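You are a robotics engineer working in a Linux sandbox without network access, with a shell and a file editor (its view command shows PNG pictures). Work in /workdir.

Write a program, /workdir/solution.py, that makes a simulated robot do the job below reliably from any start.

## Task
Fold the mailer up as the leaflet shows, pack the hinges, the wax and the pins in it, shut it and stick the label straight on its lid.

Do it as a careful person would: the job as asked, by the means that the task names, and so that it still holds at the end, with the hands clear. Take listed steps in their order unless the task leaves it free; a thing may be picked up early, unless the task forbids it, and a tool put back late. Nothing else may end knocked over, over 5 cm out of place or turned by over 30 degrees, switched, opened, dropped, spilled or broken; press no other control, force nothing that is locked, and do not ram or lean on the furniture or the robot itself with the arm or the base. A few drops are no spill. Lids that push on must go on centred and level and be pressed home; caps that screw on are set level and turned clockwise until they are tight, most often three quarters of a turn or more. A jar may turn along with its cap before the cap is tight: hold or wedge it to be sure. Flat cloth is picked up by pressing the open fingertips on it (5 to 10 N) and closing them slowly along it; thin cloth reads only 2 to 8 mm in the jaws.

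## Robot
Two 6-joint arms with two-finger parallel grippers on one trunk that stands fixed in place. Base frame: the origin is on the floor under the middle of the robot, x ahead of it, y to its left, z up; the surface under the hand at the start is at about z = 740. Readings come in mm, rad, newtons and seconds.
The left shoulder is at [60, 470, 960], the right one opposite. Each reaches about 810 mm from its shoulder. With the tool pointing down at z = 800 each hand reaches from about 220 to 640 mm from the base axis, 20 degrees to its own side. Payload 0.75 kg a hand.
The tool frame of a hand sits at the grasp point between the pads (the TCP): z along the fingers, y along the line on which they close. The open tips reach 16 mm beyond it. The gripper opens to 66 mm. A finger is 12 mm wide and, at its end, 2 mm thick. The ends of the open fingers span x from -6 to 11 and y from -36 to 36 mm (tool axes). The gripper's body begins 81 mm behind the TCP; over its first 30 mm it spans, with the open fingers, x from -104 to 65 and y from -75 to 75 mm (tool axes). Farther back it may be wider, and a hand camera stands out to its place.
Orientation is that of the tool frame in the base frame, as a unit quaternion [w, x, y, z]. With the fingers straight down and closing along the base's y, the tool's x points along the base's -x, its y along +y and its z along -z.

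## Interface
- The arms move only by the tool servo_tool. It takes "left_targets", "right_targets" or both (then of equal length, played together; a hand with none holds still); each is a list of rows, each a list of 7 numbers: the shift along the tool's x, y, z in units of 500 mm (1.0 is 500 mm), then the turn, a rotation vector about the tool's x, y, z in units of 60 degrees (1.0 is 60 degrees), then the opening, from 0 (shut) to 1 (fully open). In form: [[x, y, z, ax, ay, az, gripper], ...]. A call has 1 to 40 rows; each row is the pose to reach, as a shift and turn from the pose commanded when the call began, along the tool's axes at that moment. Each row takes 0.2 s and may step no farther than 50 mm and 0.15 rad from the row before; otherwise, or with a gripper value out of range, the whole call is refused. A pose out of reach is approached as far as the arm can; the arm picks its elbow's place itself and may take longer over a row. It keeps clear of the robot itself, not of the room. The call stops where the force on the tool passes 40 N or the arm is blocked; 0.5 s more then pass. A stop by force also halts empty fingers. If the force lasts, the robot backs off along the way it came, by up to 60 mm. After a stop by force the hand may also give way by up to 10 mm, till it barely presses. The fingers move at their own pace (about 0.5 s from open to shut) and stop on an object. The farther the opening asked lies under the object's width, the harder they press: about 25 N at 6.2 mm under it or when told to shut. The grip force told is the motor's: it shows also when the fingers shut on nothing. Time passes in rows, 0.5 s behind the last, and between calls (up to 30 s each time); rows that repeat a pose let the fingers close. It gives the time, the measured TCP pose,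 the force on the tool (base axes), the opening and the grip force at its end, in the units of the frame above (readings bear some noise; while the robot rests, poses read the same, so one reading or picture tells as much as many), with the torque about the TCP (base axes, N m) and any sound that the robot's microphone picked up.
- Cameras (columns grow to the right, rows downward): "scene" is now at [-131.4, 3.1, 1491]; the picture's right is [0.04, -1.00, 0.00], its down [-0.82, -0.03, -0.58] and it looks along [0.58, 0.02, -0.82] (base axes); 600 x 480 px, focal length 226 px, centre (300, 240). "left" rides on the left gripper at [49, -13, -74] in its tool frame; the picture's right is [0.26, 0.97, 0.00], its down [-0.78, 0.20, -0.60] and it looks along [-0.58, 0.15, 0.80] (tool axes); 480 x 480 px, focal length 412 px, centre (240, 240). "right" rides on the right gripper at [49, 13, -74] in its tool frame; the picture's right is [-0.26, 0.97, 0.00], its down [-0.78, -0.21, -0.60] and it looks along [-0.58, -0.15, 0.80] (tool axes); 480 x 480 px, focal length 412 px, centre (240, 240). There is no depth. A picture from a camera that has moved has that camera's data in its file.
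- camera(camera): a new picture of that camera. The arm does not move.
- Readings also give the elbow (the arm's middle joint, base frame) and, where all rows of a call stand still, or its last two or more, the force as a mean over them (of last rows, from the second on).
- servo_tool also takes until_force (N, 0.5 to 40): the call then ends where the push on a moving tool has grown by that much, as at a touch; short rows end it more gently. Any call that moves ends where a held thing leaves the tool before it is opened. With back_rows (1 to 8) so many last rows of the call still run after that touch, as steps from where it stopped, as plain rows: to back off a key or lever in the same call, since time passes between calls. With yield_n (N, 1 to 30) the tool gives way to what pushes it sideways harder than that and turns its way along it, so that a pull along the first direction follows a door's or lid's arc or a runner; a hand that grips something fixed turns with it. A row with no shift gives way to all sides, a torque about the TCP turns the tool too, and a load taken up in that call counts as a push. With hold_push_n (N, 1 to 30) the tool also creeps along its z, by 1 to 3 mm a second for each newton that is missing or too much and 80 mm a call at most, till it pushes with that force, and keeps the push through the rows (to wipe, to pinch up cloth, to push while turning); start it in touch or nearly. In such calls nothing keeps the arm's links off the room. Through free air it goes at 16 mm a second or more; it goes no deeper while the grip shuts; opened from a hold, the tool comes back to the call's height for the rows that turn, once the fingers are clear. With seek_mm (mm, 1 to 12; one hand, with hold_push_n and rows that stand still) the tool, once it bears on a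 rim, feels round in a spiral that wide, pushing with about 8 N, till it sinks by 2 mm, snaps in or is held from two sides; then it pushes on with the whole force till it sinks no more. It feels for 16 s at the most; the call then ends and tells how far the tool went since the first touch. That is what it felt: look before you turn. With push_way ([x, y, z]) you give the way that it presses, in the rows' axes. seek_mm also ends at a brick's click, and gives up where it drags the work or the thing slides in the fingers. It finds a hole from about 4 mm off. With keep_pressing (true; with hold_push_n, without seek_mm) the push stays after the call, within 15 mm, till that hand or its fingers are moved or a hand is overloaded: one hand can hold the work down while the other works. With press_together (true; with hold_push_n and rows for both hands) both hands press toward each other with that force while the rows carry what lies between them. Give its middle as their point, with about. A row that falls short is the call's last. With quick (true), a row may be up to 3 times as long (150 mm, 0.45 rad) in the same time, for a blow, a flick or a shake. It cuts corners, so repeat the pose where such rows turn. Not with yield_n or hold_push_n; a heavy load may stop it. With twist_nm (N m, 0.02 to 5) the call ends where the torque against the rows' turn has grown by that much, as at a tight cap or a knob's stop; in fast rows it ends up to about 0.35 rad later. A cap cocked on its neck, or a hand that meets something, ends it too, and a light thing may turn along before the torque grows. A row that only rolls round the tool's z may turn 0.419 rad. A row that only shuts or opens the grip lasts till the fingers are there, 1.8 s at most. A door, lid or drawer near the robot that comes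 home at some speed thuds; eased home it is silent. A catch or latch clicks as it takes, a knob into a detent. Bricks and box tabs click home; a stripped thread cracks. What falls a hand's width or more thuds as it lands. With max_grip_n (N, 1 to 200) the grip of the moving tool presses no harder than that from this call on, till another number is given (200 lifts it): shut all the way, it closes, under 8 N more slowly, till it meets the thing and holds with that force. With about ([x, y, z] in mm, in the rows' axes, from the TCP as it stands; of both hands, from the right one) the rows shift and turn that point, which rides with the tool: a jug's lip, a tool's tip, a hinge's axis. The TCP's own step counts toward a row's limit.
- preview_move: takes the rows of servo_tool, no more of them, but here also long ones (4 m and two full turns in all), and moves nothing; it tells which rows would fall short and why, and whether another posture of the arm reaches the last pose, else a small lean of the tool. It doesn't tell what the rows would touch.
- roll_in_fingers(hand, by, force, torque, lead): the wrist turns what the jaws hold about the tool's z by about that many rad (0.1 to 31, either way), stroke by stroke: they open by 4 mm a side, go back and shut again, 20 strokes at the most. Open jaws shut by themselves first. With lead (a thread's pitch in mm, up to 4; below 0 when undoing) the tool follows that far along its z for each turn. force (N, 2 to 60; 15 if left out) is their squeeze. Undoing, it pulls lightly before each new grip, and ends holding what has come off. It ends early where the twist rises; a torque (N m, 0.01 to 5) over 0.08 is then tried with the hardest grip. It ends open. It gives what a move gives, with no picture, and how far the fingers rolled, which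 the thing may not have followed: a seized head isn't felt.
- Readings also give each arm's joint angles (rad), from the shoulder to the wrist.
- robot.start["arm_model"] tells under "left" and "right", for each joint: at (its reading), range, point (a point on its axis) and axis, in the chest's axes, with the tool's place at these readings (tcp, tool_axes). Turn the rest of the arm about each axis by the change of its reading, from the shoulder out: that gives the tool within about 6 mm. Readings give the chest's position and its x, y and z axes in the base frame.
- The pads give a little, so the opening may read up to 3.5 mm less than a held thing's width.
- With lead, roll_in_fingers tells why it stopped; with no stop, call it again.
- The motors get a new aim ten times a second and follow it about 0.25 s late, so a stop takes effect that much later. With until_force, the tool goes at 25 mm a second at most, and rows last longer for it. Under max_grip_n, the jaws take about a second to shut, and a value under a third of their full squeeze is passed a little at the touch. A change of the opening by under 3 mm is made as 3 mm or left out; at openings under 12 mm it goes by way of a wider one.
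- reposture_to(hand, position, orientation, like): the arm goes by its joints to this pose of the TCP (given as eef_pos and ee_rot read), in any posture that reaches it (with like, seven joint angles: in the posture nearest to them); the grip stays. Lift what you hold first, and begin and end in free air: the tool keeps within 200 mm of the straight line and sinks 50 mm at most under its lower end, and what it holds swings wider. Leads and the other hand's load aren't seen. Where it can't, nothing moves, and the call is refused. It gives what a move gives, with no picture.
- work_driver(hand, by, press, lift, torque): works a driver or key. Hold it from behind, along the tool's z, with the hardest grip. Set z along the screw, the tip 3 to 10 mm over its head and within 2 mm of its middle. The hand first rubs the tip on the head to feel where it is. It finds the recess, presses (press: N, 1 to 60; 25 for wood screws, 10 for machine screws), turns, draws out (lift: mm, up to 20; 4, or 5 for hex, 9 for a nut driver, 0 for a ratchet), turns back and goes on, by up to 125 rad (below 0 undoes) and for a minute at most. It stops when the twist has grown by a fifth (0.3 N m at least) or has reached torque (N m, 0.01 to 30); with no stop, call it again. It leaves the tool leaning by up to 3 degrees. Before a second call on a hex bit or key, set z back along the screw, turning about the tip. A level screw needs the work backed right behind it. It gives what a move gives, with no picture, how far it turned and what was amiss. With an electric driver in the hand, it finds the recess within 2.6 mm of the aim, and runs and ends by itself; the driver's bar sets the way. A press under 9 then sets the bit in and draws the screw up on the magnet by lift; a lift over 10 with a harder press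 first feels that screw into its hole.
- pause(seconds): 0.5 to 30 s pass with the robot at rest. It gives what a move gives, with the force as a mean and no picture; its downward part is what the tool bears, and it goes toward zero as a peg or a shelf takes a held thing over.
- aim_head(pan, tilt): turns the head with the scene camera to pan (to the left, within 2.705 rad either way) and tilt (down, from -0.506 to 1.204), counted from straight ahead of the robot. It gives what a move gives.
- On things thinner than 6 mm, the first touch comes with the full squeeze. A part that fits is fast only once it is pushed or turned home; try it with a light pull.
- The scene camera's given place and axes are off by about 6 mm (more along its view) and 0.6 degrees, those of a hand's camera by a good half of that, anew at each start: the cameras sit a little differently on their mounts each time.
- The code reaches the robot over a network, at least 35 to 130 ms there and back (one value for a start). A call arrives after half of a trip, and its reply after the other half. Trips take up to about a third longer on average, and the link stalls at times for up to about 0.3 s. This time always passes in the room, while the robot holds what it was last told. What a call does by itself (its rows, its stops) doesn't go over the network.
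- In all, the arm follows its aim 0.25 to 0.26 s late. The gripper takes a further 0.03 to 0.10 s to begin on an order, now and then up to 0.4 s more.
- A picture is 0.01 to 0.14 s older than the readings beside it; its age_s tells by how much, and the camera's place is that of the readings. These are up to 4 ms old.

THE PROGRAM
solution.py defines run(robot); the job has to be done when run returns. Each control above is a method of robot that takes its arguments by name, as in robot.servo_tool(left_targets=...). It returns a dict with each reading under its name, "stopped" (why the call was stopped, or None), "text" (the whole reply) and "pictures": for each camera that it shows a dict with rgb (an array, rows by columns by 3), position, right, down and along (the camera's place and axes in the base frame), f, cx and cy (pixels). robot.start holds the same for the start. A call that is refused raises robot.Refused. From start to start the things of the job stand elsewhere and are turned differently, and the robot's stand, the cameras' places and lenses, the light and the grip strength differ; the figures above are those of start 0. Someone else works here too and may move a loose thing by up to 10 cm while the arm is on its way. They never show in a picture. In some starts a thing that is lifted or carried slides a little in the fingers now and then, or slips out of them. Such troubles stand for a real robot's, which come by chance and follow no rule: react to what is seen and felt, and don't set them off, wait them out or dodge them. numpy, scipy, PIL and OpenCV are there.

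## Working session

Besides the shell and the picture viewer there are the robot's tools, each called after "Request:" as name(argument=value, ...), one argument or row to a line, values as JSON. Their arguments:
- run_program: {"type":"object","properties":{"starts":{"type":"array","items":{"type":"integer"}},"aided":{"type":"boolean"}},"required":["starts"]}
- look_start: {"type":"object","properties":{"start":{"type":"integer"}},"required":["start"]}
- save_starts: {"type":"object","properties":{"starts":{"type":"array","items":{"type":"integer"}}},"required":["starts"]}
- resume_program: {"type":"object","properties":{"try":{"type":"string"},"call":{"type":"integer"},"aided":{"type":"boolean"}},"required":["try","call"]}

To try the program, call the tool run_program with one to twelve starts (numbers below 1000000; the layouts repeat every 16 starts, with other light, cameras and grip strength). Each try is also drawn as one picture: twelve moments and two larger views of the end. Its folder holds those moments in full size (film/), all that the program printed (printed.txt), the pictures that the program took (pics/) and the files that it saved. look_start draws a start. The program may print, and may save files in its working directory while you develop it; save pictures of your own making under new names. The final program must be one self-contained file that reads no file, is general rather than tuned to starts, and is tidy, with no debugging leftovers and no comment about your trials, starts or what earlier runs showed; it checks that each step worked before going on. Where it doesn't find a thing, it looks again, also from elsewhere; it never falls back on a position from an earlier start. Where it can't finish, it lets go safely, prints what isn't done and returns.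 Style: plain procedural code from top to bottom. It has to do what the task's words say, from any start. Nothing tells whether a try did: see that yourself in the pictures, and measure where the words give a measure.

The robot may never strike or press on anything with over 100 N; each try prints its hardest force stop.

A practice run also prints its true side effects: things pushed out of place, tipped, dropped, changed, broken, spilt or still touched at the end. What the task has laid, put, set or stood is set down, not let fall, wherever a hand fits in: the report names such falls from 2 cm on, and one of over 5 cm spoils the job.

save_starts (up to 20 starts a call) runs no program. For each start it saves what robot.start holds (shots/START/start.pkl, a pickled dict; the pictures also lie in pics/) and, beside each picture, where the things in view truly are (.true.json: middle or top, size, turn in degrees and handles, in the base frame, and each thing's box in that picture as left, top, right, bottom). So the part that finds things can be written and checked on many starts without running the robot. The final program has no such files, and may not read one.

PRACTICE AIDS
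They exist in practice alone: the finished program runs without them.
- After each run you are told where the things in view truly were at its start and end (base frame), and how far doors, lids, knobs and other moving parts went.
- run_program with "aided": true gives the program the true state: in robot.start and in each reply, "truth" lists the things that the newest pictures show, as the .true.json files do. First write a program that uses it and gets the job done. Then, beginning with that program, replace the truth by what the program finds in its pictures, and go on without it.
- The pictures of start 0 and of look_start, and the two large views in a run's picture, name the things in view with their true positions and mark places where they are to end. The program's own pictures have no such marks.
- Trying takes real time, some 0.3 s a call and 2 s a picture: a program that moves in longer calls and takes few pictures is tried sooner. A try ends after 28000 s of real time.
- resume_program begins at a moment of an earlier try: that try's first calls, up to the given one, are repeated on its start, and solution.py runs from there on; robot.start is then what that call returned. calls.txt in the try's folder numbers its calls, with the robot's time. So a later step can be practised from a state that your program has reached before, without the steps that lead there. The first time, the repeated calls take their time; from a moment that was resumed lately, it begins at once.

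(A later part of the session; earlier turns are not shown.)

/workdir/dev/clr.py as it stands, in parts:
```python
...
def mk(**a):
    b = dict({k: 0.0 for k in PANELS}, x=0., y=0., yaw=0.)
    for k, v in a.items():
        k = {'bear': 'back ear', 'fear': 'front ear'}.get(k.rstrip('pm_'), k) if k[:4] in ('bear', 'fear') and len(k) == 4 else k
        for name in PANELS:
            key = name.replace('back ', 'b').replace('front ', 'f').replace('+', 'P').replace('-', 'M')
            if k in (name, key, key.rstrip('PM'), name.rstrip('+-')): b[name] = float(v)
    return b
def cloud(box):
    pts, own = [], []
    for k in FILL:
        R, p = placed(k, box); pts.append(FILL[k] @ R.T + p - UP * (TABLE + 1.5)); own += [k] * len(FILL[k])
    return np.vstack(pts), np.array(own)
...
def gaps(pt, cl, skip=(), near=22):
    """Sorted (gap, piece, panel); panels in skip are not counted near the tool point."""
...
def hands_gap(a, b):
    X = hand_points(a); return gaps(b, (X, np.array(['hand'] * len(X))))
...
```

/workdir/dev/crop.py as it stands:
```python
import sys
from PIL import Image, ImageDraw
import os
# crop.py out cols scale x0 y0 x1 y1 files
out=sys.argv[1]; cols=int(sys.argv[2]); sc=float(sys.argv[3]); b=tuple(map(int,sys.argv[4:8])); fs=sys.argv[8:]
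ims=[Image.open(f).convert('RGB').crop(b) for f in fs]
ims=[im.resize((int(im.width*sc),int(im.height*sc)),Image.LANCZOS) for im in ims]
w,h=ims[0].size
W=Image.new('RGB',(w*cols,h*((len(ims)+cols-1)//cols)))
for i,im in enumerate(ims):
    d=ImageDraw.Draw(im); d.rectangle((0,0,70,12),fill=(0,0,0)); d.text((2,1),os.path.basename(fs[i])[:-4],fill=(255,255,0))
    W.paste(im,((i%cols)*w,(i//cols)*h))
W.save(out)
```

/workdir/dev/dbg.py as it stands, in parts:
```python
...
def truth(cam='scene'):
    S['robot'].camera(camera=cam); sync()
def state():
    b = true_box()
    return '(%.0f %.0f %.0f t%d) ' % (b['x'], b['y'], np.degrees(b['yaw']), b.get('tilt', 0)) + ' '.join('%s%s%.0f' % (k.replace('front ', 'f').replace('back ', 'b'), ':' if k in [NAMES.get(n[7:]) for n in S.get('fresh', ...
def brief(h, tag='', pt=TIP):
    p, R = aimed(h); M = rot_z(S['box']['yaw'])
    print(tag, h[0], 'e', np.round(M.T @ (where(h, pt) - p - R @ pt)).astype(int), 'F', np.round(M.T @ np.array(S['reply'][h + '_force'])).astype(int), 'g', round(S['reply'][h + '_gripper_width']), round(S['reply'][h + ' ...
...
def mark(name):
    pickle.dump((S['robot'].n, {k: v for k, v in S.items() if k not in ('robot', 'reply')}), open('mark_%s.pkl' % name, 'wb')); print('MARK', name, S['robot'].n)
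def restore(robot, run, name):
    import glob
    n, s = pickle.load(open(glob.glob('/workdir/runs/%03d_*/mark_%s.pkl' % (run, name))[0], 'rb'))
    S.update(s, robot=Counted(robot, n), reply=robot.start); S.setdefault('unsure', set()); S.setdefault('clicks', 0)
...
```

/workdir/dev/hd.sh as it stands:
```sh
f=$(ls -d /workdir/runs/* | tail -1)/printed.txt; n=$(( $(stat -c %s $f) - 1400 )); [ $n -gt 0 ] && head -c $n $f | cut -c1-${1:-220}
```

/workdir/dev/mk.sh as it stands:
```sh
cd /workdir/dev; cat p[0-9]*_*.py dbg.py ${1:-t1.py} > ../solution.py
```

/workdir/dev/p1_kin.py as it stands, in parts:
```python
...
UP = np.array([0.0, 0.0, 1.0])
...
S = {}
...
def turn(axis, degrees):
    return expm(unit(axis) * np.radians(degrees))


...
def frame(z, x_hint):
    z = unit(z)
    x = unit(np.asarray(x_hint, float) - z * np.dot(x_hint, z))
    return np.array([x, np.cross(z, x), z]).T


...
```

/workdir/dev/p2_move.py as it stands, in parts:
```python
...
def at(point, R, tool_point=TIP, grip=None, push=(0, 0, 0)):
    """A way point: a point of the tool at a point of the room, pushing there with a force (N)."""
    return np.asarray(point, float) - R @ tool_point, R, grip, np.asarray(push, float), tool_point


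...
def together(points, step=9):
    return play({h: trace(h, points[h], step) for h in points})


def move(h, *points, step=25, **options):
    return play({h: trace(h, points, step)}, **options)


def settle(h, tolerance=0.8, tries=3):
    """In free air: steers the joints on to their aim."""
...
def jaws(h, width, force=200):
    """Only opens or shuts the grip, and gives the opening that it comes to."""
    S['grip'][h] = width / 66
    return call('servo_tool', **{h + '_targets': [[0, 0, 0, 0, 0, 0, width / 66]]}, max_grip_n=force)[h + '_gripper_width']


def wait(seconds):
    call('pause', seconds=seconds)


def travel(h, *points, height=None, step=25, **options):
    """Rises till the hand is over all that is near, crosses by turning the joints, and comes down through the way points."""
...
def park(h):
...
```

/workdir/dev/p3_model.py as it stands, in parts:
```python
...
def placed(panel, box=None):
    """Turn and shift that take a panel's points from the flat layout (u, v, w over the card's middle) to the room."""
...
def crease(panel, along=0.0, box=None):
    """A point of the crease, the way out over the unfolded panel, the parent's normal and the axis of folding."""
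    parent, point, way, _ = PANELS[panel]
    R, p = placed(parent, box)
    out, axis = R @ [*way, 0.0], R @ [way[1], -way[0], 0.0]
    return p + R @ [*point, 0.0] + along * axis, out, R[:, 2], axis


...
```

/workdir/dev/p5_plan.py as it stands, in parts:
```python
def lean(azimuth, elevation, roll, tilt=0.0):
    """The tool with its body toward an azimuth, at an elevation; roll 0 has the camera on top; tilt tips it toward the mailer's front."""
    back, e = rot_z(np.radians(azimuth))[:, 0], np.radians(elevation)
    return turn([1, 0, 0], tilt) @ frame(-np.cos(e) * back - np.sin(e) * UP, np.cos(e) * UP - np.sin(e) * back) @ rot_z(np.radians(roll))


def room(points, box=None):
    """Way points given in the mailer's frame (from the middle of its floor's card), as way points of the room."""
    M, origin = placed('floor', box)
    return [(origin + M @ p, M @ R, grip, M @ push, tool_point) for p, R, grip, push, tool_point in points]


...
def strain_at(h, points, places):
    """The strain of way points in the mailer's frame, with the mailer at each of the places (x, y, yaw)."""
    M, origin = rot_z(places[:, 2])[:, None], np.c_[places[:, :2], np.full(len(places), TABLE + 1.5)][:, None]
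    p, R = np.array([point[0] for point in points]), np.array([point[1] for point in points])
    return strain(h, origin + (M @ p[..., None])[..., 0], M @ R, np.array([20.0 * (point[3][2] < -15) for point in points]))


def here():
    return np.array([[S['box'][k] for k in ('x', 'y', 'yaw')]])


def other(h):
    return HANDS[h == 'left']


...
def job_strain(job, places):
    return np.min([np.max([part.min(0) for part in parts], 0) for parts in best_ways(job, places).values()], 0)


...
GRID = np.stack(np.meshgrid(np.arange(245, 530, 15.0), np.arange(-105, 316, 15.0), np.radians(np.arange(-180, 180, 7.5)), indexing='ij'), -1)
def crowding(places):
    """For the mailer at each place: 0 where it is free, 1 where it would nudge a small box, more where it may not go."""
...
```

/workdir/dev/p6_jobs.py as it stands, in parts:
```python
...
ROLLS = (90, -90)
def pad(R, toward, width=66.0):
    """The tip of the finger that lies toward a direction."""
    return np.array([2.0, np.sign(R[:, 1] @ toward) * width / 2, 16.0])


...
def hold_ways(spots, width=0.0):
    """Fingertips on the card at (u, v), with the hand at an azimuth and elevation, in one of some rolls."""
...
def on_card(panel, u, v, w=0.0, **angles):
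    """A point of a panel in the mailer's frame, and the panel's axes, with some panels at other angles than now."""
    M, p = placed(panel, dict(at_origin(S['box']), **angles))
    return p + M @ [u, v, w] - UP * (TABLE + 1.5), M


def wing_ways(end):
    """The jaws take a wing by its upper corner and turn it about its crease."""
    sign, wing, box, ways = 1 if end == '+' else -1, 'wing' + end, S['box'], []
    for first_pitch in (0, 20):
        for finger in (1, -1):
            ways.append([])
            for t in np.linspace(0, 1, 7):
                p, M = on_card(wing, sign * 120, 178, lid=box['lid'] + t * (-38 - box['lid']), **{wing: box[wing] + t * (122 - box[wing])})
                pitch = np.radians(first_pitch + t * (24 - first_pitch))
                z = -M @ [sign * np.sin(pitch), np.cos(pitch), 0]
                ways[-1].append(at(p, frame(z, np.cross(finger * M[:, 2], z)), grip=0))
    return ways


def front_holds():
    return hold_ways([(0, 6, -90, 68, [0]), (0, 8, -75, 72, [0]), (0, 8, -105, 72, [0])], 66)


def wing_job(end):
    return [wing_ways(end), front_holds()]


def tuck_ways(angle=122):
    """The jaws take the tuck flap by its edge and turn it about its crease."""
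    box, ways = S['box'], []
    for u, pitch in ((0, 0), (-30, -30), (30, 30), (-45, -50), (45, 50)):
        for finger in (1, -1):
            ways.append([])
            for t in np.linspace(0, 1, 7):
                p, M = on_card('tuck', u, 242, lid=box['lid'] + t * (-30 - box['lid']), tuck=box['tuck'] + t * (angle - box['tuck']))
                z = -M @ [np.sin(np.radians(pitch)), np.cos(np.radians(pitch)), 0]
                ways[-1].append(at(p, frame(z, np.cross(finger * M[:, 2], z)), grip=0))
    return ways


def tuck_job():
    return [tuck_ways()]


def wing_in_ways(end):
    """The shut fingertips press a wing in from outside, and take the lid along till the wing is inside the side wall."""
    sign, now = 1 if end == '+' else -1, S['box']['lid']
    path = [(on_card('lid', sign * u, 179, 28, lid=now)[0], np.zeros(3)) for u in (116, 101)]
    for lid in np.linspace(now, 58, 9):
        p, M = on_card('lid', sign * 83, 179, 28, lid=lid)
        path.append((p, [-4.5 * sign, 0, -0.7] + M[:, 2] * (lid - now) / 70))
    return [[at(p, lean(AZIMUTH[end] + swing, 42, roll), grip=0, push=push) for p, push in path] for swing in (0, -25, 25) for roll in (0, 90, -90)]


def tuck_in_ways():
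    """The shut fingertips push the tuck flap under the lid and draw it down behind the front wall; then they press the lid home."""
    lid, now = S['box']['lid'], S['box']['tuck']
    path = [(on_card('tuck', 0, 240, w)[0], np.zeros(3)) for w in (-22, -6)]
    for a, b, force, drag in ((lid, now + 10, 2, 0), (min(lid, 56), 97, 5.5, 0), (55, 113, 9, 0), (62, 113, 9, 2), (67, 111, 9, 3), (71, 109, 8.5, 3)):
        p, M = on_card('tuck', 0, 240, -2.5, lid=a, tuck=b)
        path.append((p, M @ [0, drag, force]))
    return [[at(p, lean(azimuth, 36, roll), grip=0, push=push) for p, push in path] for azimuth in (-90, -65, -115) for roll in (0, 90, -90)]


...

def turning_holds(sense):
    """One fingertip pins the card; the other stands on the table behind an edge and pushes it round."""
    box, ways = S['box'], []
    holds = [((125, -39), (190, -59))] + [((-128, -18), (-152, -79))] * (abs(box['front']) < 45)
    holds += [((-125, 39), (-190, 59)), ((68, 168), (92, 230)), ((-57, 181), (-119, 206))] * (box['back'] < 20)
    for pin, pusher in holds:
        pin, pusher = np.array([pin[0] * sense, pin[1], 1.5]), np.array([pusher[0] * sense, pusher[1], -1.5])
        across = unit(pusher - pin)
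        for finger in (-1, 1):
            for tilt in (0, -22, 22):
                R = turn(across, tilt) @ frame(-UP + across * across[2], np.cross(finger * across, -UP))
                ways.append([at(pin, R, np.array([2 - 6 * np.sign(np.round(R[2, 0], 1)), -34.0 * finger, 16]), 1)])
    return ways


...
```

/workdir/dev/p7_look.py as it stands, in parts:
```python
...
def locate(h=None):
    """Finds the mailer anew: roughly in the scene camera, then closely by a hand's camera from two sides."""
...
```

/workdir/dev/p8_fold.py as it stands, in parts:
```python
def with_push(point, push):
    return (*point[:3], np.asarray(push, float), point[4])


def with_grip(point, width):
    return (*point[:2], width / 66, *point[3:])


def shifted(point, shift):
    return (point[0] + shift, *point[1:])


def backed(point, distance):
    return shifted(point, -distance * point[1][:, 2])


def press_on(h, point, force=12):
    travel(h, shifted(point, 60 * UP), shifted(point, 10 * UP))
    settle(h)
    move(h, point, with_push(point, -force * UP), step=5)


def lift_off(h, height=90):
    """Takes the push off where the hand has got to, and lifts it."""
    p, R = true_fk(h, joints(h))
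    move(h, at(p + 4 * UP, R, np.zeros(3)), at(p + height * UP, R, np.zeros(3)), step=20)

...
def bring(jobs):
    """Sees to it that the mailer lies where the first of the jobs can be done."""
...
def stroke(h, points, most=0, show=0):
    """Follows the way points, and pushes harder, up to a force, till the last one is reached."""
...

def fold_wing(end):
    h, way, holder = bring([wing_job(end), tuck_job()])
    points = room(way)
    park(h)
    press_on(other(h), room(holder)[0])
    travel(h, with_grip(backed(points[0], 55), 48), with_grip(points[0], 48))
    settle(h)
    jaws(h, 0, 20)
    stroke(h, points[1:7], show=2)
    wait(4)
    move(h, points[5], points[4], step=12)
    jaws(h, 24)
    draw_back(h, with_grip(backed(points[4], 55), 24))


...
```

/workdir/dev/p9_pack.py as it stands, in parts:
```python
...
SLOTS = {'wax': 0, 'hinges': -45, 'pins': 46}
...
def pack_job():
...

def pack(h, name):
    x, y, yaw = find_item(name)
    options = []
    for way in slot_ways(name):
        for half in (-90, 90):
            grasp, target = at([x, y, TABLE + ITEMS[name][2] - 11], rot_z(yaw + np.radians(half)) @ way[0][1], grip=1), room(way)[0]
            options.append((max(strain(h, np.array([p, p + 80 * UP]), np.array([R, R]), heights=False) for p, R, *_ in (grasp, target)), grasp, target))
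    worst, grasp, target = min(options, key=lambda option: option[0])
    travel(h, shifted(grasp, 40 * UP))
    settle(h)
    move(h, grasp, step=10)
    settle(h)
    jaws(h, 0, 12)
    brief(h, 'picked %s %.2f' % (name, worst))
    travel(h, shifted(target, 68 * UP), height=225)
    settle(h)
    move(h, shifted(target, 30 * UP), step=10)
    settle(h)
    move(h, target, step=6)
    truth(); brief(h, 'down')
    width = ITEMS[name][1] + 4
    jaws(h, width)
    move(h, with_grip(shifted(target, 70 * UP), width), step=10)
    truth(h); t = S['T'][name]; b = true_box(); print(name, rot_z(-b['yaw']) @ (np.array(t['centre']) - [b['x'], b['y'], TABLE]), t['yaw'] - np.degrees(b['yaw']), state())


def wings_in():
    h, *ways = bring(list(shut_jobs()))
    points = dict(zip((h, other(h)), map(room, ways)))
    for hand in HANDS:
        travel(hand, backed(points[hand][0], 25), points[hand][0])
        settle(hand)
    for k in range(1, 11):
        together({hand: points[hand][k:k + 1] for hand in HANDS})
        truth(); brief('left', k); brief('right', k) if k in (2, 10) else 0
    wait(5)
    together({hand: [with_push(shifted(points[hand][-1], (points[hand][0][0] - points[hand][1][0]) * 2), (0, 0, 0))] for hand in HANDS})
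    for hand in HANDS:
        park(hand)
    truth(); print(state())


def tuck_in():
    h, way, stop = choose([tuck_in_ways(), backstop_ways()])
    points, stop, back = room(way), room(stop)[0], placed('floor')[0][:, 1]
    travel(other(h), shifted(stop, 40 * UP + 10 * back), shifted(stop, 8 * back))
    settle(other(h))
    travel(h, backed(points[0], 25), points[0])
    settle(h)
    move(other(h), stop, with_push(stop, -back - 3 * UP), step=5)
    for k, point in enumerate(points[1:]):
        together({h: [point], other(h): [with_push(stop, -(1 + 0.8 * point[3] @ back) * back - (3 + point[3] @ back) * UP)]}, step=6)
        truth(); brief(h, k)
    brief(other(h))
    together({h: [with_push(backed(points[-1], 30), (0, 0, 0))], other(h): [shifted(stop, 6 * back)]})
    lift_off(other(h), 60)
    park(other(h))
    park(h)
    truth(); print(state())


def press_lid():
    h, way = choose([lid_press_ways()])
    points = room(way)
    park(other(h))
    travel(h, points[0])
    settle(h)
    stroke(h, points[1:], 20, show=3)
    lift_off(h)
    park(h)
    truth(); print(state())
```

Request:
resume_program(
  try="069_start7",
  call=879,
  aided=true,
)

```text
start 7: the program ran to its end; ended at 2103 s after 34 calls; force stops 0; side effects: none; picture: runs/071_start7/film.png
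truly, at the start (base frame, mm): mailer middle [365.0, 29.0, 741.0], turned -107.0 degrees; hinges middle [320.0, 397.0, 753.0], turned -41.0 degrees; mailer inside top [369.0, 28.0, 743.0], turned -107.0 degrees; wax middle [482.0, 465.0, 750.0], turned -83.0 degrees; pins middle [619.0, 186.0, 752.0], turned 80.0 degrees; label middle [417.0, -301.0, 815.0], turned -75.0 degrees; mailer left inner wall middle [420.0, 207.0, 741.0], turned to 0.0 degrees (shut 90.0, open 0.0); mailer left wall top middle [411.0, 179.0, 741.0], turned to 0.0 degrees (shut 90.0, open 0.0); mailer left front ear middle [324.0, 166.0, 741.0], turned to -0.0 degrees (shut 90.0, open 0.0); mailer left outer wall middle [402.0, 149.0, 741.0], turned to -0.0 degrees (shut 90.0, open 0.0); mailer right front ear middle [253.0, -61.0, 741.0], turned to -0.0 degrees (shut 90.0, open 0.0); mailer right outer wall middle [327.0, -92.0, 741.0], turned to -0.0 degrees (shut 90.0, open 0.0); mailer front wall middle [287.0, 53.0, 741.0], turned to 0.0 degrees (shut 90.0, open 0.0); mailer right wall top middle [318.0, -121.0, 741.0], turned to 0.0 degrees (shut 90.0, open 0.0); mailer left back ear middle [477.0, 118.0, 741.0], turned to 0.0 degrees (shut 90.0, open 0.0); mailer right inner wall middle [309.0, -150.0, 741.0], turned to 0.0 degrees (shut 90.0, open 0.0)
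truly, at the end (base frame, mm): mailer middle [396.0, 117.0, 741.0], turned -76.0 degrees; hinges middle [385.0, 162.0, 756.0], turned -166.0 degrees; mailer inside top [400.0, 118.0, 743.0], turned -76.0 degrees; wax middle [400.0, 122.0, 753.0], turned -166.0 degrees; pins middle [411.0, 76.0, 755.0], turned 14.0 degrees; label middle [418.0, -300.0, 815.0], turned -75.0 degrees; mailer tuck flap middle [499.0, 144.0, 903.0], turned to 59.5 degrees (shut 90.0, open 0.0); mailer lid middle [478.0, 138.0, 839.0], turned to -36.5 degrees (shut 90.0, open 0.0); mailer right lid wing middle [485.0, 50.0, 851.0], turned to 88.3 degrees (shut 90.0, open 0.0); mailer left lid wing middle [441.0, 219.0, 851.0], turned to 88.5 degrees (shut 90.0, open 0.0); mailer back wall middle [448.0, 130.0, 769.0], turned to 90.0 degrees (shut 90.0, open 0.0); mailer right wall top middle [420.0, 25.0, 797.0], turned to 89.7 degrees (shut 90.0, open 0.0); mailer left wall top middle [372.0, 209.0, 796.0], turned to 90.6 degrees (shut 90.0, open 0.0); mailer right back ear middle [449.0, 32.0, 768.0], turned to 89.5 degrees (shut 90.0, open 0.0); mailer right inner wall middle [419.0, 28.0, 770.0], turned to 89.5 degrees (shut 90.0, open 0.0); mailer left inner wall middle [373.0, 205.0, 769.0], turned to 88.6 degrees (shut 90.0, open 0.0)
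truly, parts that move: mailer left inner wall turns from 90 (shut) to 0 (open) degrees: 0 at the start, 0 to 88.6 on the way, 88.6 at the end; mailer left wall top turns from 90 (shut) to 0 (open) degrees: 0 at the start, 0 to 90.6 on the way, 90.6 at the end; mailer left front ear turns from 90 (shut) to 0 (open) degrees: -0 at the start, -0 to 89.5 on the way, 89.5 at the end; mailer left outer wall turns from 90 (shut) to 0 (open) degrees: -0 at the start, -0 to 89.5 on the way, 89.5 at the end; mailer right front ear turns from 90 (shut) to 0 (open) degrees: -0 at the start, -0 to -0 on the way, -0 at the end; mailer right outer wall turns from 90 (shut) to 0 (open) degrees: -0 at the start, -0 to 89.5 on the way, 89.5 at the end; mailer front wall turns from 90 (shut) to 0 (open) degrees: 0 at the start, 0 to 90 on the way, 90 at the end; mailer right wall top turns from 90 (shut) to 0 (open) degrees: 0 at the start, 0 to 89.7 on the way, 89.7 at the end
{'left': [array([[9. ],
       [1. ],
       [9. ],
       [1.1],
       [9. ],
       [2.7],
       [9. ],
       [9. ],
       [9. ],
       [3.5]])], 'right': [array([[4.5],
       [9. ],
       [5.9],
       [9. ],
       [3.1],
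       [9. ],
       [6.6],
       [9. ],
       [9. ],
       [2.4]])]}
in 84 l e [ 0 -2  2] F [1 1 4] g 2 20 (394 118 -75 t0) lid:-30 tuck:83 wing-:88 wing+:88
open l e [-2 -2  0] F [1 1 3] g 66 0 (394 118 -75 t0) lid:-30 tuck:45 wing-:88 wing+:88
in 92 l e [-1 -1  0] F [0 2 5] g 2 20 (396 117 -75 t0) lid:-36 tuck:98 wing-:88 wing+:88
open l e [-3 -2 -2] F [0 1 2] g 66 0 (396 117 -75 t0) lid:-34 tuck:59 wing-:88 wing+:88
in 100 l e [-2  0  1] F [0 1 4] g 2 19 (396 117 -76 t0) lid:-39 tuck:103 wing-:88 wing+:88
open l e [-4 -1 -2] F [2 0 1] g 66 0 (396 117 -76 t0) lid:-36 tuck:60 wing-:88 wing+:88
in 110 l e [-2 -2 -1] F [1 1 1] g 0 10 (396 117 -76 t0) lid:-36 tuck:60 wing-:88 wing+:88
open l e [-2 -2 -1] F [1 1 1] g 66 0 (396 117 -76 t0) lid:-36 tuck:60 wing-:88 wing+:88
in 122 l e [ 0  0 -1] F [-5 -1  3] g 0 4 (396 117 -76 t0) lid:-36 tuck:60 wing-:88 wing+:88
open l e [ 0  0 -1] F [-4 -1  3] g 66 0 (396 117 -76 t0) lid:-36 tuck:60 wing-:88 wing+:88
```

```bash
cd /workdir; python - <<'E'
s=open('dev/p6_jobs.py').read()
s=s.replace("def tuck_ways(angle=122)","def tuck_ways(angle=108)").replace("box['lid'] + t * (-30 - box['lid']), tuck","box['lid'] + t * (-38 - box['lid']), tuck")
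s=s.replace("""def wing_ways(end):""","""def wing_ways(end, angle=94):""").replace("t * (122 - box[wing])","t * (angle - box[wing])").replace("np.radians(first_pitch + t * (24 - first_pitch))","np.radians(first_pitch + t * (last_pitch - first_pitch))").replace("for first_pitch in (0, 20):","for first_pitch, last_pitch in ((0, 10), (0, 35), (25, 10), (30, 35)):")
s=s.replace("return [wing_ways(end), front_holds()]","return [wing_ways(end)]")
a=s.index("def front_holds"); b=s.index("def wing_job"); s=s[:a]+s[b:]
a=s.index("def wing_in_ways"); b=s.index("def turning_holds")
s=s[:a]+'''def from_behind():
    return [turn([0, 1, 0], pitch) @ lean(90, 84, roll) for pitch in (0, -20, 20, -35, 35) for roll in ROLLS]


def lid_ways():
    """The shut fingers push the lid forward, first by their sloping face and then by their tips."""
    path = [on_card('lid', 0, 213.5, lid=lid)[0] + [0, gap, -20] for lid, gap in ((S['box']['lid'], 28), (S['box']['lid'], 12), (-12, 12), (10, 12))]
    path += [on_card('lid', 0, 194, -2.5, lid=lid)[0] for lid in (28, 41, 54, 66)]
    return [[at(p, R, grip=0) for p in path] for R in from_behind()]


def tuck_in_ways():
    """The shut fingertips push the tuck flap under the lid and draw it down behind the front wall."""
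    lid, now = S['box']['lid'], S['box']['tuck']
    path = [(on_card('tuck', 0, 240, w)[0], np.zeros(3)) for w in (-22, -5)]
    for a, b, drag in (((lid + 52) / 2, (now + 92) / 2, 0), (52, 92, 0), (55, 113, 2), (62, 113, 2.5), (67, 111, 3), (71, 109, 3)):
        p, M = on_card('tuck', 0, 240, -2.5, lid=a, tuck=b)
        path.append((p, M @ [0, drag, (b - min(now, 65) + 4) / 5.5]))
    return [[at(p, lean(azimuth, 36, roll), grip=0, push=push) for p, push in path] for azimuth in (-90, -65, -115) for roll in (0, 90, -90)]


def backstop_ways():
    """The shut fingers stand behind the back wall, with their sloping face on the lid's crease."""
    return [[at([0, 55.5, 55], R, pad(R, np.array([0, -1, 0]), 20) - [0, 0, 19], 0)] for R in from_behind()]


def lid_press_ways():
    path = [(on_card('lid', 0, 198, w, lid=lid)[0], -force * UP) for lid, w, force in ((66, -25, 0), (70, -2, 1), (80, -2, 4), (90, -2, 8))]
    return [[at(p, lean(azimuth, elevation, roll), grip=0, push=push) for p, push in path] for azimuth in (-90, -45, -135) for elevation in (75, 55) for roll in (0, 90, -90)]


def shut_job():
    before = S['box']
    lowering = lid_ways()
    S['box'] = dict(before, lid=38, tuck=62)
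    job = [tuck_in_ways(), [a + b for a, b in zip(backstop_ways(), lowering)]]
    S['box'] = before
    return job


'''+s[b:]
open('dev/p6_jobs.py','w').write(s)

s=open('dev/p8_fold.py').read()
a=s.index("def fold_wing")
s=s[:a]+'''def turn_flap(h, way, back):
    """Takes a flap of the lid in the jaws and turns it; then eases it back by some way points, and lets go."""
    points = room(way)
    park(other(h))
    travel(h, with_grip(backed(points[0], 50), 48), with_grip(points[0], 48))
    settle(h)
    jaws(h, 0, 20)
    stroke(h, points[1:], show=2)
    wait(3)
    move(h, *points[:-2 - back:-1], step=12)
    jaws(h, 24)
    move(h, with_grip(backed(points[-1 - back], 55), 24))
    truth(); print(state())


def fold_wing(end):
    turn_flap(*bring([wing_job(end), wing_job('+'), tuck_job(), shut_job()]), 0)


def fold_tuck():
    turn_flap(*bring([tuck_job(), shut_job()]), 2)
'''
open('dev/p8_fold.py','w').write(s)
s=open('dev/p9_pack.py').read()
a=s.index("def wings_in"); b=s.index("def tuck_in")
s=s[:a]+'''def lower_lid():
    h = other(bring([shut_job()])[0])
    ways = lid_ways()
    points = room(ways[np.argmin([strain_at(h, way, here()) for way in ways])])
    park(other(h))
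    travel(h, shifted(points[0], 40 * UP), points[0])
    settle(h)
    stroke(h, points[1:], show=4)
    wait(5)
    move(h, *points[:2:-1], step=12)
    lift_off(h, 60)
    truth(); print(state())


'''+s[b:]
open('dev/p9_pack.py','w').write(s)
E
cat > dev/c6.py <<'E'
exec(open('/workdir/dev/clr.py').read())
n, s = pickle.load(open('/workdir/runs/066_start7/mark_rolled.pkl', 'rb')); S.update(s)
places = GRID.reshape(-1, 3); free = crowding(places) < 1
def tell(name, ok):
    print(name, ok.sum(), [(int(y), int((ok & (abs(np.degrees(places[:, 2]) - y) < 1)).sum())) for y in np.unique(np.round(np.degrees(places[ok, 2])))][::2], ok.any() and (np.unique(places[ok, 0])[[0, -1]], np.unique(places[ok, 1])[[0, -1]]))
allok = free.copy()
for name, job in (('pack', pack_job()), ('w-', wing_job('-')), ('w+', wing_job('+')), ('tuck', tuck_job()), ('shut', shut_job())):
    ok = (job_strain(job, places) < 0.8) & free; allok &= ok
    tell(name, ok)
tell('all', allok)
base = dict(front=89, back=89, lid=-38, tuck=20, wing=89, fear=90, bear=90, outer=90, top=90, inner=90)
cls = [cloud(mk(**dict(base, tuck=a))) for a in np.linspace(20, 108, 7)]
print([min([x for x in gaps(p, cl) if x[2] != 'tuck'][0] for p, cl in zip(w, cls)) for w in tuck_ways()])
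cls = [cloud(mk(**dict(base, wingP=a))) for a in np.linspace(0, 94, 7)]
print([min([x for x in gaps(p, cl) if x[2] != 'wing+'][0] for p, cl in zip(w, cls)) for w in wing_ways('+')])
E
sh dev/mk.sh; python dev/c6.py
```

```text
pack 8906 [(-180, 238), (-165, 261), (-150, 239), (-135, 179), (-120, 172), (-105, 214), (-90, 284), (-75, 246), (-60, 201), (-45, 170), (-30, 166), (-15, 170), (0, 179), (15, 170), (30, 160), (45, 166), (60, 162), (75, 171), (90, 180), (105, 152), (120, 131), (135, 130), (150, 140), (165, 186)] (array([305., 515.]), array([-75., 315.]))
w- 9768 [(-180, 83), (-165, 24), (-150, 1), (-112, 5), (-98, 103), (-82, 218), (-68, 274), (-53, 290), (-38, 321), (-22, 343), (-7, 348), (7, 261), (22, 196), (38, 187), (53, 250), (68, 316), (82, 348), (98, 347), (112, 309), (128, 251), (142, 207), (158, 158), (172, 104)] (array([305., 515.]), array([-105.,  315.]))
w+ 9603 [(-180, 344), (-165, 309), (-150, 227), (-135, 146), (-120, 119), (-105, 96), (-90, 58), (-75, 5), (-60, 5), (-45, 11), (-30, 43), (-15, 113), (0, 220), (15, 286), (30, 286), (45, 289), (60, 287), (75, 300), (90, 294), (105, 294), (120, 286), (135, 275), (150, 245), (165, 272)] (array([305., 515.]), array([-105.,  315.]))
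tuck 10028 [(-180, 178), (-165, 215), (-150, 204), (-135, 197), (-120, 183), (-105, 133), (-90, 116), (-75, 142), (-60, 233), (-45, 305), (-30, 296), (-15, 286), (0, 273), (15, 191), (30, 152), (45, 135), (60, 139), (75, 220), (90, 341), (105, 283), (120, 261), (135, 240), (150, 175), (165, 141)] (array([305., 515.]), array([-105.,  315.]))
shut 3747 [(-180, 114), (-165, 142), (-150, 160), (-135, 134), (-120, 85), (-105, 26), (-90, 5), (-75, 46), (-60, 113), (-45, 161), (-30, 216), (-15, 187), (0, 156), (15, 119), (30, 47), (45, 18), (60, 7), (75, 4), (98, 3), (112, 7), (128, 14), (142, 26), (158, 53), (172, 94)] (array([350., 515.]), array([-105.,  225.]))
all 361 [(-180, 25), (-165, 11), (-30, 18), (-15, 37), (0, 62), (15, 25), (45, 5), (98, 3), (112, 3)] (array([350., 470.]), array([-75., 225.]))
[(21, 'f-1', 'lid'), (21, 'f+1', 'lid'), (10, 'f+1', 'wing-'), (11, 'f-1', 'wing-'), (11, 'f+1', 'wing+'), (10, 'f-1', 'wing+'), (-8, 'f+1', 'wing-'), (-8, 'f-1', 'wing-'), (-8, 'f+1', 'wing+'), (-8, 'f-1', 'wing+')]
[(2, 'f+1', 'tuck'), (2, 'f-1', 'tuck'), (10, 'f+1', 'tuck'), (6, 'cam', 'tuck'), (2, 'f+1', 'tuck'), (2, 'f-1', 'tuck'), (23, 'f-1', 'lid'), (23, 'f+1', 'lid')]
```

```bash
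cd /workdir; sed -i 's/((0, 0), (-30, -30), (30, 30), (-45, -50), (45, 50))/((0, 0), (-25, -30), (25, 30))/; s/((0, 10), (0, 35), (25, 10), (30, 35))/((0, 17), (0, 35), (25, 17), (30, 35))/' dev/p6_jobs.py
sed -i 's/def pack(h, name):/def pack(h, name):/' dev/p9_pack.py
cat > dev/t1.py <<'E'
def run(robot):
    restore(robot, 67, 'wings'); S['only'] = ['lid', 'tuck', 'wing-', 'wing+']
    bring([pack_job(), wing_job('-'), wing_job('+'), tuck_job(), shut_job()])
    park('right')
    for name in SLOTS:
        pack('left', name)
    locate()
    mark('wings')
    for end in '-+':
        fold_wing(end); locate()
    fold_tuck(); locate()
    mark('lower')
    lower_lid(); locate()
    mark('tuck')
    tuck_in()
    mark('press')
    press_lid()
    mark('label')
E
sh dev/mk.sh
```

```text
(no output)
```

Request:
resume_program(
  try="067_start7",
  call=619,
  aided=true,
)

```text
start 7: the program crashed; ended at 1846 s after 179 calls; force stops 1, the hardest at 40 N; side effects: parcel lid is still touched; parcel flap is still touched; picture: runs/072_start7/film.png
truly, at the start (base frame, mm): mailer middle [365.0, 29.0, 741.0], turned -107.0 degrees; hinges middle [320.0, 397.0, 753.0], turned -41.0 degrees; mailer inside top [369.0, 28.0, 743.0], turned -107.0 degrees; wax middle [482.0, 465.0, 750.0], turned -83.0 degrees; pins middle [619.0, 186.0, 752.0], turned 80.0 degrees; label middle [417.0, -301.0, 815.0], turned -75.0 degrees; mailer left inner wall middle [420.0, 207.0, 741.0], turned to 0.0 degrees (shut 90.0, open 0.0); mailer left wall top middle [411.0, 179.0, 741.0], turned to 0.0 degrees (shut 90.0, open 0.0); mailer left front ear middle [324.0, 166.0, 741.0], turned to -0.0 degrees (shut 90.0, open 0.0); mailer left outer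 wall middle [402.0, 149.0, 741.0], turned to -0.0 degrees (shut 90.0, open 0.0); mailer right front ear middle [253.0, -61.0, 741.0], turned to -0.0 degrees (shut 90.0, open 0.0); mailer right outer wall middle [327.0, -92.0, 741.0], turned to -0.0 degrees (shut 90.0, open 0.0); mailer front wall middle [287.0, 53.0, 741.0], turned to 0.0 degrees (shut 90.0, open 0.0); mailer right wall top middle [318.0, -121.0, 741.0], turned to 0.0 degrees (shut 90.0, open 0.0); mailer left back ear middle [477.0, 118.0, 741.0], turned to 0.0 degrees (shut 90.0, open 0.0); mailer right inner wall middle [309.0, -150.0, 741.0], turned to 0.0 degrees (shut 90.0, open 0.0)
truly, at the end (base frame, mm): mailer middle [344.0, 91.0, 741.0], turned 2.0 degrees; hinges middle [300.0, 91.0, 756.0], turned -86.0 degrees; mailer inside top [344.0, 95.0, 743.0], turned 2.0 degrees; wax middle [341.0, 95.0, 753.0], turned -87.0 degrees; pins middle [389.0, 95.0, 755.0], turned 93.0 degrees; label middle [418.0, -300.0, 815.0], turned -75.0 degrees; mailer lid middle [343.0, 123.0, 844.0], turned to 23.5 degrees (shut 90.0, open 0.0); mailer back wall middle [342.0, 145.0, 769.0], turned to 90.7 degrees (shut 90.0, open 0.0); mailer tuck flap middle [344.0, 77.0, 894.0], turned to 60.2 degrees (shut 90.0, open 0.0); mailer right lid wing middle [444.0, 113.0, 839.0], turned to 46.4 degrees (shut 90.0, open 0.0); mailer left lid wing middle [242.0, 106.0, 839.0], turned to 45.1 degrees (shut 90.0, open 0.0); mailer right wall top middle [439.0, 94.0, 797.0], turned to 89.8 degrees (shut 90.0, open 0.0); mailer left wall top middle [249.0, 88.0, 796.0], turned to 90.7 degrees (shut 90.0, open 0.0); mailer right inner wall middle [435.0, 94.0, 770.0], turned to 89.4 degrees (shut 90.0, open 0.0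); mailer left inner wall middle [252.0, 88.0, 769.0], turned to 88.6 degrees (shut 90.0, open 0.0); mailer front wall middle [346.0, 37.0, 769.0], turned to 90.1 degrees (shut 90.0, open 0.0)
truly, parts that move: mailer left inner wall turns from 90 (shut) to 0 (open) degrees: 0 at the start, 0 to 88.6 on the way, 88.6 at the end; mailer left wall top turns from 90 (shut) to 0 (open) degrees: 0 at the start, 0 to 90.8 on the way, 90.7 at the end; mailer left front ear turns from 90 (shut) to 0 (open) degrees: -0 at the start, -0 to 89.5 on the way, 89.5 at the end; mailer left outer wall turns from 90 (shut) to 0 (open) degrees: -0 at the start, -0 to 89.5 on the way, 89.5 at the end; mailer right front ear turns from 90 (shut) to 0 (open) degrees: -0 at the start, -0 to 89.5 on the way, 89.5 at the end; mailer right outer wall turns from 90 (shut) to 0 (open) degrees: -0 at the start, -0 to 89.5 on the way, 89.5 at the end; mailer front wall turns from 90 (shut) to 0 (open) degrees: 0 at the start, 0 to 90.2 on the way, 90.1 at the end; mailer right wall top turns from 90 (shut) to 0 (open) degrees: 0 at the start, 0 to 89.8 on the way, 89.8 at the end
7 125 10 t0) lid:-30 tuck:19 wing-:45
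seen [1.  2.6 0.1] 184 0.89 0.34
seen [0.6 1.6 0. ] 167 0.74 0.64
0 l e [-3 -1  2] F [ 5 -4  0] g 2 21 (342 156 -1 t0) lid:-25 tuck:19 wing-:45 wing+:67
1 l e [-4 -2  2] F [ 5 -5  0] g 3 22 (343 158 0 t0) lid:-23 tuck:19 wing-:45 wing+:83
end 0.0 N l e [-4 -2  2] F [ 5 -5  0] g 3 22 (343 158 0 t0) lid:-23 tuck:19 wing-:45 wing+:83
(338 158 0 t0) lid:-30 tuck:19 wing-:45 wing+:47
seen [0.6 1.2 0.5] 125 0.63 0.9
seen [0.8 1.2 0.5] 146 0.79 0.81
0 l e [-1 -1  1] F [-2  4  4] g 2 19 (338 158 1 t0) lid:-36 tuck:90 wing-:45 wing+:47
1 l e [-1 -2  1] F [-3  5  5] g 2 19 (338 158 1 t0) lid:-37 tuck:106 wing-:45 wing+:47
end 0.0 N l e [-1 -2  1] F [-3  5  5] g 2 19 (338 158 1 t0) lid:-37 tuck:106 wing-:45 wing+:47
(338 159 1 t0) lid:-33 tuck?60 wing-:45 wing+:47
seen [1.3 1.5 0.1] 171 0.77 0.57
seen [0.6 1.4 0.2] 129 0.6 0.7
MARK lower 770
0 l e [-1  3  0] F [-3  5  1] g 0 24 (343 89 2 t0) lid:-16 tuck:60 wing-:45 wing+:46
1 l e [0 3 0] F [-3  5  1] g 0 22 (343 89 2 t0) lid:-4 tuck:60 wing-:45 wing+:46
2 l e [0 1 0] F [-4  5  1] g 0 24 (343 89 2 t0) lid:6 tuck:60 wing-:45 wing+:46
3 l e [1 1 0] F [-4  4  2] g 0 24 (343 89 2 t0) lid:14 tuck:60 wing-:45 wing+:46
end 0.0 N l e [1 1 0] F [-4  4  2] g 0 24 (343 89 2 t0) lid:14 tuck:60 wing-:45 wing+:46
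(344 88 2 t0) lid:3 tuck:60 wing-:45 wing+:46
seen [ 0.7  2.  -0.4] 166 0.74 0.71
seen [ 0.4  1.6 -0.1] 173 0.62 1.28
MARK tuck 796
STOP stopped in row 1 (left hand): the force on the tool passed its limit at 40 N (the readings are from after the stop); the commanded pose is now the measured one []
Traceback (most recent call last):
  File "solution.py", line 1416, in run
    tuck_in()
    ~~~~~~~^^
  File "solution.py", line 1335, in tuck_in
    settle(other(h))
    ~~~~~~^^^^^^^^^^
  File "solution.py", line 254, in settle
    play({h: [(goal, S['grip'][h], np.zeros(3), np.zeros(6))]})
    ~~~~^^^^^^^^^^^^^^^^^^^^^^^^^^^^^^^^^^^^^^^^^^^^^^^^^^^^^^^
  File "solution.py", line 220, in play
    return halted(rows, reply)
  File "solution.py", line 232, in halted
    raise Bumped(reply['stopped'])
<run_path>.Bumped: stopped in row 1 (left hand): the force on the tool passed its limit at 40 N (the readings are from after the stop); the commanded pose is now the measured one
```

```bash
cd /workdir; sh dev/hd.sh 130 | head -24; P=runs/072_start7/pics; ls $P | grep scene.png | tail -8 | tr '\n' ' '; python dev/crop.py m.png 4 2.2 190 170 330 310 $(ls $P/*scene.png | tail -8)
```

```text
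route 7 [350.  90.   0.]
slid 7/7 r e [-1  1  0] F [0 2 0] g 36 0 (348 87 0 t0) lid:-36 tuck?20
seen [1.1 4.2 0.2] 95 0.56 0.75
seen [ 1.1  4.2 -0.4] 74 0.54 0.64
picked wax 0.07 l e [-3  0 -1] F [0 0 2] g 35 9 (348 87 0 t0) lid:-36 tuck:20
down l e [0 2 0] F [ 0 -1  6] g 35 10 (348 87 0 t0) lid?-36 tuck?20
wax [ 0.  6. 13.] -90.0 (348 87 0 t0) lid:-36 tuck?20
picked hinges 0.00 l e [2 1 3] F [-5 -3  0] g 44 9 (348 87 0 t0) lid?-36 tuck:20
down l e [ 2 -4  7] F [ 0 -1 14] g 44 10 (348 89 -1 t0) lid:-36 tuck?20
hinges [-44.1   7.2  16. ] -90.0 (348 89 -1 t0) lid:-36 tuck:20
picked pins 0.34 l e [1 1 1] F [ 4 -1  0] g 40 10 (348 89 -1 t0) lid:-36 tuck:20
down l e [-1  1  2] F [1 0 6] g 40 10 (348 89 -1 t0) lid:-36 tuck?20
pins [44.9  5.8 15. ] 91.0 (348 89 -1 t0) lid:-36 tuck:20
seen [1.2 3.9 0. ] 84 0.58 0.69
seen [0.5 2.5 0.4] 134 0.54 1.13
MARK wings 709
0 l e [-1 -3  2] F [-3  2  3] g 2 19 (366 122 12 t0) lid:-28 tuck:17 wing-:65
1 l e [ 0 -4  3] F [-4  2  5] g 3 20 (365 123 11 t0) lid:-25 tuck:16 wing-:81
end 0.0 N l e [ 0 -4  3] F [-4  2  5] g 3 20 (365 123 11 t0) lid:-25 tuck:16 wing-:81
(367 125 10 t0) lid:-30 tuck:19 wing-:45
seen [1.  2.6 0.1] 184 0.89 0.34
seen [0.6 1.6 0. ] 167 0.74 0.64
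0 l e [-3 -1  2] F [ 5 -4  0] g 2 21 (342 156 -1 t0) lid:-25 tuck:19 wing-:45 wing+:67
1 l e [-4 -2  2] F [ 5 -5  0] g 3 22 (343 158 0 t0) lid:-23 tuck:19 wing-:45 wing+:83
836_scene.png 841_scene.png 852_scene.png 854_scene.png 856_scene.png 858_scene.png 859_scene.png 863_scene.png 
```

View /workdir/m.png

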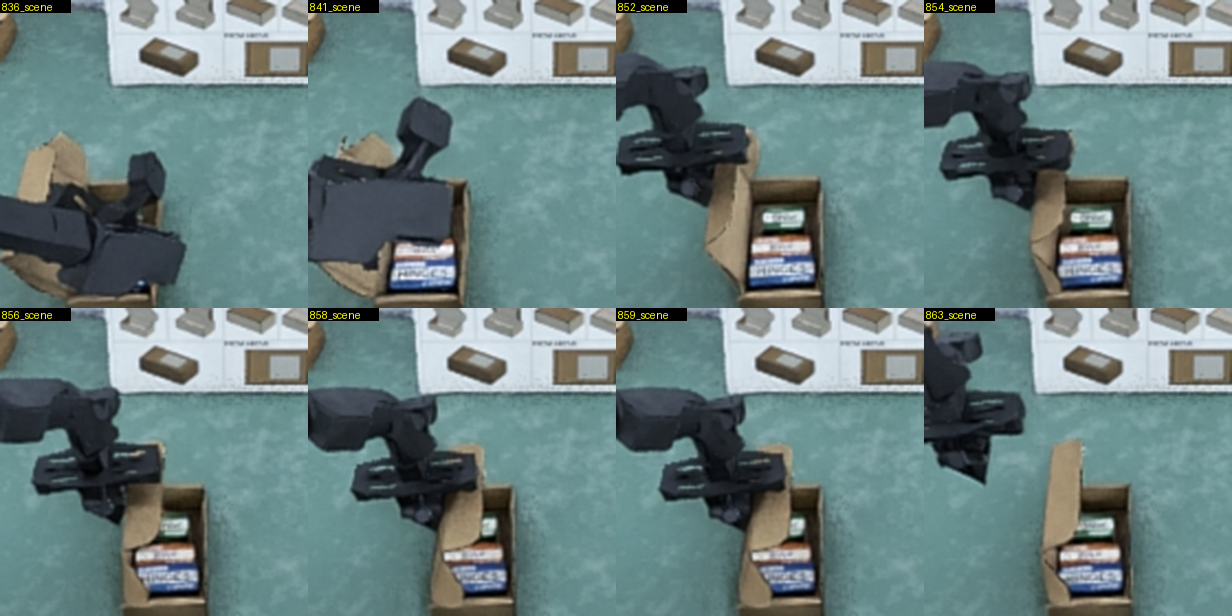

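```bash
cd /workdir; python - <<'E'
s=open('dev/p6_jobs.py').read()
a=s.index("def wing_job"); b=s.index("def turning_holds")
s=s[:a]+'''def wing_job(end):
    return [wing_ways(end), hold_ways([(0, 6, -90, 68, [0]), (0, 8, -75, 72, [0]), (0, 8, -105, 72, [0])], 66)]


def tuck_job():
    """The jaws take the tuck flap by its edge and turn it about its crease; then they carry the lid forward."""
    box, ways = S['box'], []
    stages = np.vstack([np.linspace((box['lid'], box['tuck']), (-38, 108), 7), np.linspace((-25, 95), (22, 52), 5)])
    for u, pitch in ((0, 0), (-25, -30), (25, 30)):
        for finger in (1, -1):
            ways.append([])
            for lid, tuck in stages:
                p, M = on_card('tuck', u, 242, lid=lid, tuck=tuck)
                z = -M @ [np.sin(np.radians(pitch)), np.cos(np.radians(pitch)), 0]
                ways[-1].append(at(p, frame(z, np.cross(finger * M[:, 2], z)), grip=0, push=-2 * UP))
    return [ways]


def shut_job(lid=10, tuck=58):
    """The shut fingertips push the tuck flap under the lid and draw it down behind the front wall. The other hand backs the mailer up."""
    path = [(on_card('tuck', 0, 240, w, lid=lid, tuck=tuck)[0], np.zeros(3), np.clip(70 - lid, 36, 62)) for w in (-22, -5)]
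    # Angles of lid and flap, the drag along the flap, and the hand's elevation.
    for a, b, drag, elevation in ((20, 70, 0, 52), (35, 78, 0, 42), (48, 90, 0, 36), (55, 113, 2, 36), (62, 113, 2.5, 36), (67, 111, 3, 36), (71, 109, 3, 36)):
        p, M = on_card('tuck', 0, 240, -2.5, lid=max(a, min(lid, 52)), tuck=max(b, tuck))
        path.append((p, M @ [0, drag, max(b - min(tuck, 65) + 4, 0) / 5.5], min(elevation, path[0][2])))
    return [[[at(p, lean(azimuth, elevation, roll), grip=0, push=push) for p, push, elevation in path] for azimuth in (-90, -65, -115) for roll in (0, 90, -90)],
            [[at([0, 56.5, 37], lean(azimuth, elevation, roll), grip=0)] for azimuth in (90, 65, 115) for elevation, roll in ((55, 0), (44, 90), (44, -90))]]


def lid_press_ways():
    path = [(on_card('lid', 0, 198, w, lid=lid)[0], -force * UP) for lid, w, force in ((66, -25, 0), (70, -2, 1), (80, -2, 4), (90, -2, 8))]
    return [[at(p, lean(azimuth, elevation, roll), grip=0, push=push) for p, push in path] for azimuth in (-90, -45, -135) for elevation in (75, 55) for roll in (0, 90, -90)]


'''+s[b:]
s=s.replace("def wing_ways(end, angle=94)","def wing_ways(end, angle=95)")
open('dev/p6_jobs.py','w').write(s)

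s=open('dev/p8_fold.py').read()
a=s.index("def turn_flap")
s=s[:a]+'''def turn_flap(h, points, count):
    """Takes a flap of the lid in the jaws, turns it and holds it there after so many way points, and lets go at the last."""
    travel(h, with_push(with_grip(backed(points[0], 50), 48), 0 * UP), with_push(with_grip(points[0], 48), 0 * UP))
    settle(h)
    jaws(h, 0, 20)
    stroke(h, points[1:count], show=1)
    wait(3)
    stroke(h, points[count - 1:], show=len(points) - count)
    move(h, with_push(points[-1], 0 * UP))
    jaws(h, 30)
    move(h, with_push(with_grip(backed(points[-1], 55), 30), 0 * UP))
    truth(); print(state())


def fold_wing(end):
    h, way, holder = bring([wing_job(end), wing_job('+'), pack_job(), tuck_job(), shut_job()])
    park(h)
    press_on(other(h), room(holder)[0])
    turn_flap(h, room(way), 7)
    park(h)
    lift_off(other(h))


def fold_tuck():
    h, way = bring([tuck_job(), shut_job()])
    park(other(h))
    turn_flap(h, room(way), 7)
'''
open('dev/p8_fold.py','w').write(s)
s=open('dev/p9_pack.py').read()
a=s.index("def lower_lid"); b=s.index("def press_lid")
s=s[:a]+'''def tuck_in():
    h, way, stop = bring([shut_job(S['box']['lid'], S['box']['tuck'])])
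    points, stop, back = room(way), room(stop)[0], placed('floor')[0][:, 1]
    park(h)
    travel(other(h), shifted(stop, 40 * UP + 45 * back), shifted(stop, 10 * back))
    settle(other(h))
    travel(h, backed(points[0], 25), points[0])
    settle(h)
    move(other(h), stop, step=5)
    for k, point in enumerate(points[1:]):
        together({h: [point], other(h): [with_push(stop, -max(point[3] @ back - 1, 0) * back)]}, step=6)
        truth(); brief(h, k)
    brief(other(h))
    together({h: [with_push(backed(points[-1], 30), (0, 0, 0))], other(h): [shifted(stop, 15 * back)]})
    park(other(h))
    park(h)
    truth(); print(state())


'''+s[b:]
open('dev/p9_pack.py','w').write(s)
E
cat > dev/c6.py <<'E'
exec(open('/workdir/dev/clr.py').read())
n, s = pickle.load(open('/workdir/runs/066_start7/mark_rolled.pkl', 'rb')); S.update(s)
places = GRID.reshape(-1, 3); free = crowding(places) < 1
def tell(name, ok):
    print(name, ok.sum(), [(int(y), int((ok & (abs(np.degrees(places[:, 2]) - y) < 1)).sum())) for y in np.unique(np.round(np.degrees(places[ok, 2])))][::3], ok.any() and (np.unique(places[ok, 0])[[0, -1]], np.unique(places[ok, 1])[[0, -1]]))
allok = free.copy()
for name, job in (('pack', pack_job()), ('w-', wing_job('-')), ('w+', wing_job('+')), ('tuck', tuck_job()), ('shut', shut_job())):
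    ok = (job_strain(job, places) < 0.8) & free; allok &= ok
    tell(name, ok)
tell('all', allok)
base = dict(front=89, back=89, lid=-38, tuck=20, wing=89, fear=90, bear=90, outer=90, top=90, inner=90)
cls = [cloud(mk(**dict(base, lid=a, tuck=b))) for a, b in ((10, 58), (10, 58), (20, 70), (35, 78), (48, 90), (55, 113), (62, 113), (67, 111), (71, 109))]
A, B = shut_job()
print([min([x for x in gaps(p, cl, ['tuck'], 12)][0] for p, cl in zip(w, cls)) for w in A])
print([gaps(w[0], cloud(mk(**dict(base, lid=3, tuck=58))), ['back'], 15)[0] for w in B])
print(min(hands_gap(p, w[0])[0] for q in A for p in q[:2] for w in B))
E
cat > dev/t1.py <<'E'
def run(robot):
    restore(robot, 67, 'wings'); S['only'] = ['lid', 'tuck', 'wing-', 'wing+']
    for end in '-+':
        fold_wing(end); locate()
    bring([pack_job(), tuck_job(), shut_job()])
    park('right')
    for name in SLOTS:
        pack('left', name)
    locate()
    mark('packed')
    if min(S['box']['wing-'], S['box']['wing+']) < 85: return
    fold_tuck(); locate()
    mark('tuck')
    tuck_in()
    mark('press')
    press_lid()
    mark('label')
E
sh dev/mk.sh; python dev/c6.py
```

```text
pack 8906 [(-180, 238), (-158, 256), (-135, 179), (-112, 177), (-90, 284), (-68, 212), (-45, 170), (-22, 167), (0, 179), (22, 151), (45, 166), (68, 174), (90, 180), (112, 151), (135, 130), (158, 150)] (array([305., 515.]), array([-75., 315.]))
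w- 1999 [(-180, 40), (-158, 1), (-75, 42), (-53, 62), (-30, 80), (-7, 109), (15, 50), (38, 40), (60, 12), (82, 34), (105, 62), (128, 69), (150, 67), (172, 44)] (array([335., 515.]), array([-105.,  180.]))
w+ 2048 [(-180, 131), (-158, 120), (-135, 72), (-112, 52), (-90, 8), (-7, 24), (15, 55), (38, 51), (60, 35), (82, 36), (105, 14), (128, 27), (150, 44), (172, 87)] (array([335., 515.]), array([-105.,  195.]))
tuck 5311 [(-180, 59), (-158, 67), (-135, 116), (-112, 87), (-90, 36), (-68, 143), (-45, 256), (-22, 208), (0, 103), (22, 16), (45, 95), (68, 63), (90, 11), (112, 157), (135, 236), (158, 132)] (array([320., 515.]), array([-105.,  315.]))
shut 3145 [(-180, 167), (-158, 130), (-135, 34), (-60, 9), (-38, 76), (-15, 113), (7, 109), (30, 85), (53, 44), (105, 1), (128, 72), (150, 132), (172, 151)] (array([350., 515.]), array([-105.,  225.]))
all 45 [(-158, 1), (135, 10), (158, 1)] (array([350., 440.]), array([-60., 150.]))
[(2, 'f+1', 'tuck'), (3, 'f+1', 'tuck'), (3, 'f-1', 'tuck'), (2, 'f+1', 'tuck'), (3, 'f+1', 'tuck'), (3, 'f+1', 'tuck'), (2, 'f+1', 'tuck'), (2, 'f-1', 'tuck'), (2, 'f+1', 'tuck')]
[(0, 'f+1', 'back'), (3, 'f-1', 'back'), (3, 'f+1', 'back'), (-3, 'f-1', 'back'), (1, 'f-1', 'back'), (1, 'f+1', 'back'), (-3, 'f+1', 'back'), (0, 'f-1', 'back'), (1, 'f+1', 'back')]
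(43, 'cam', 'hand')
```

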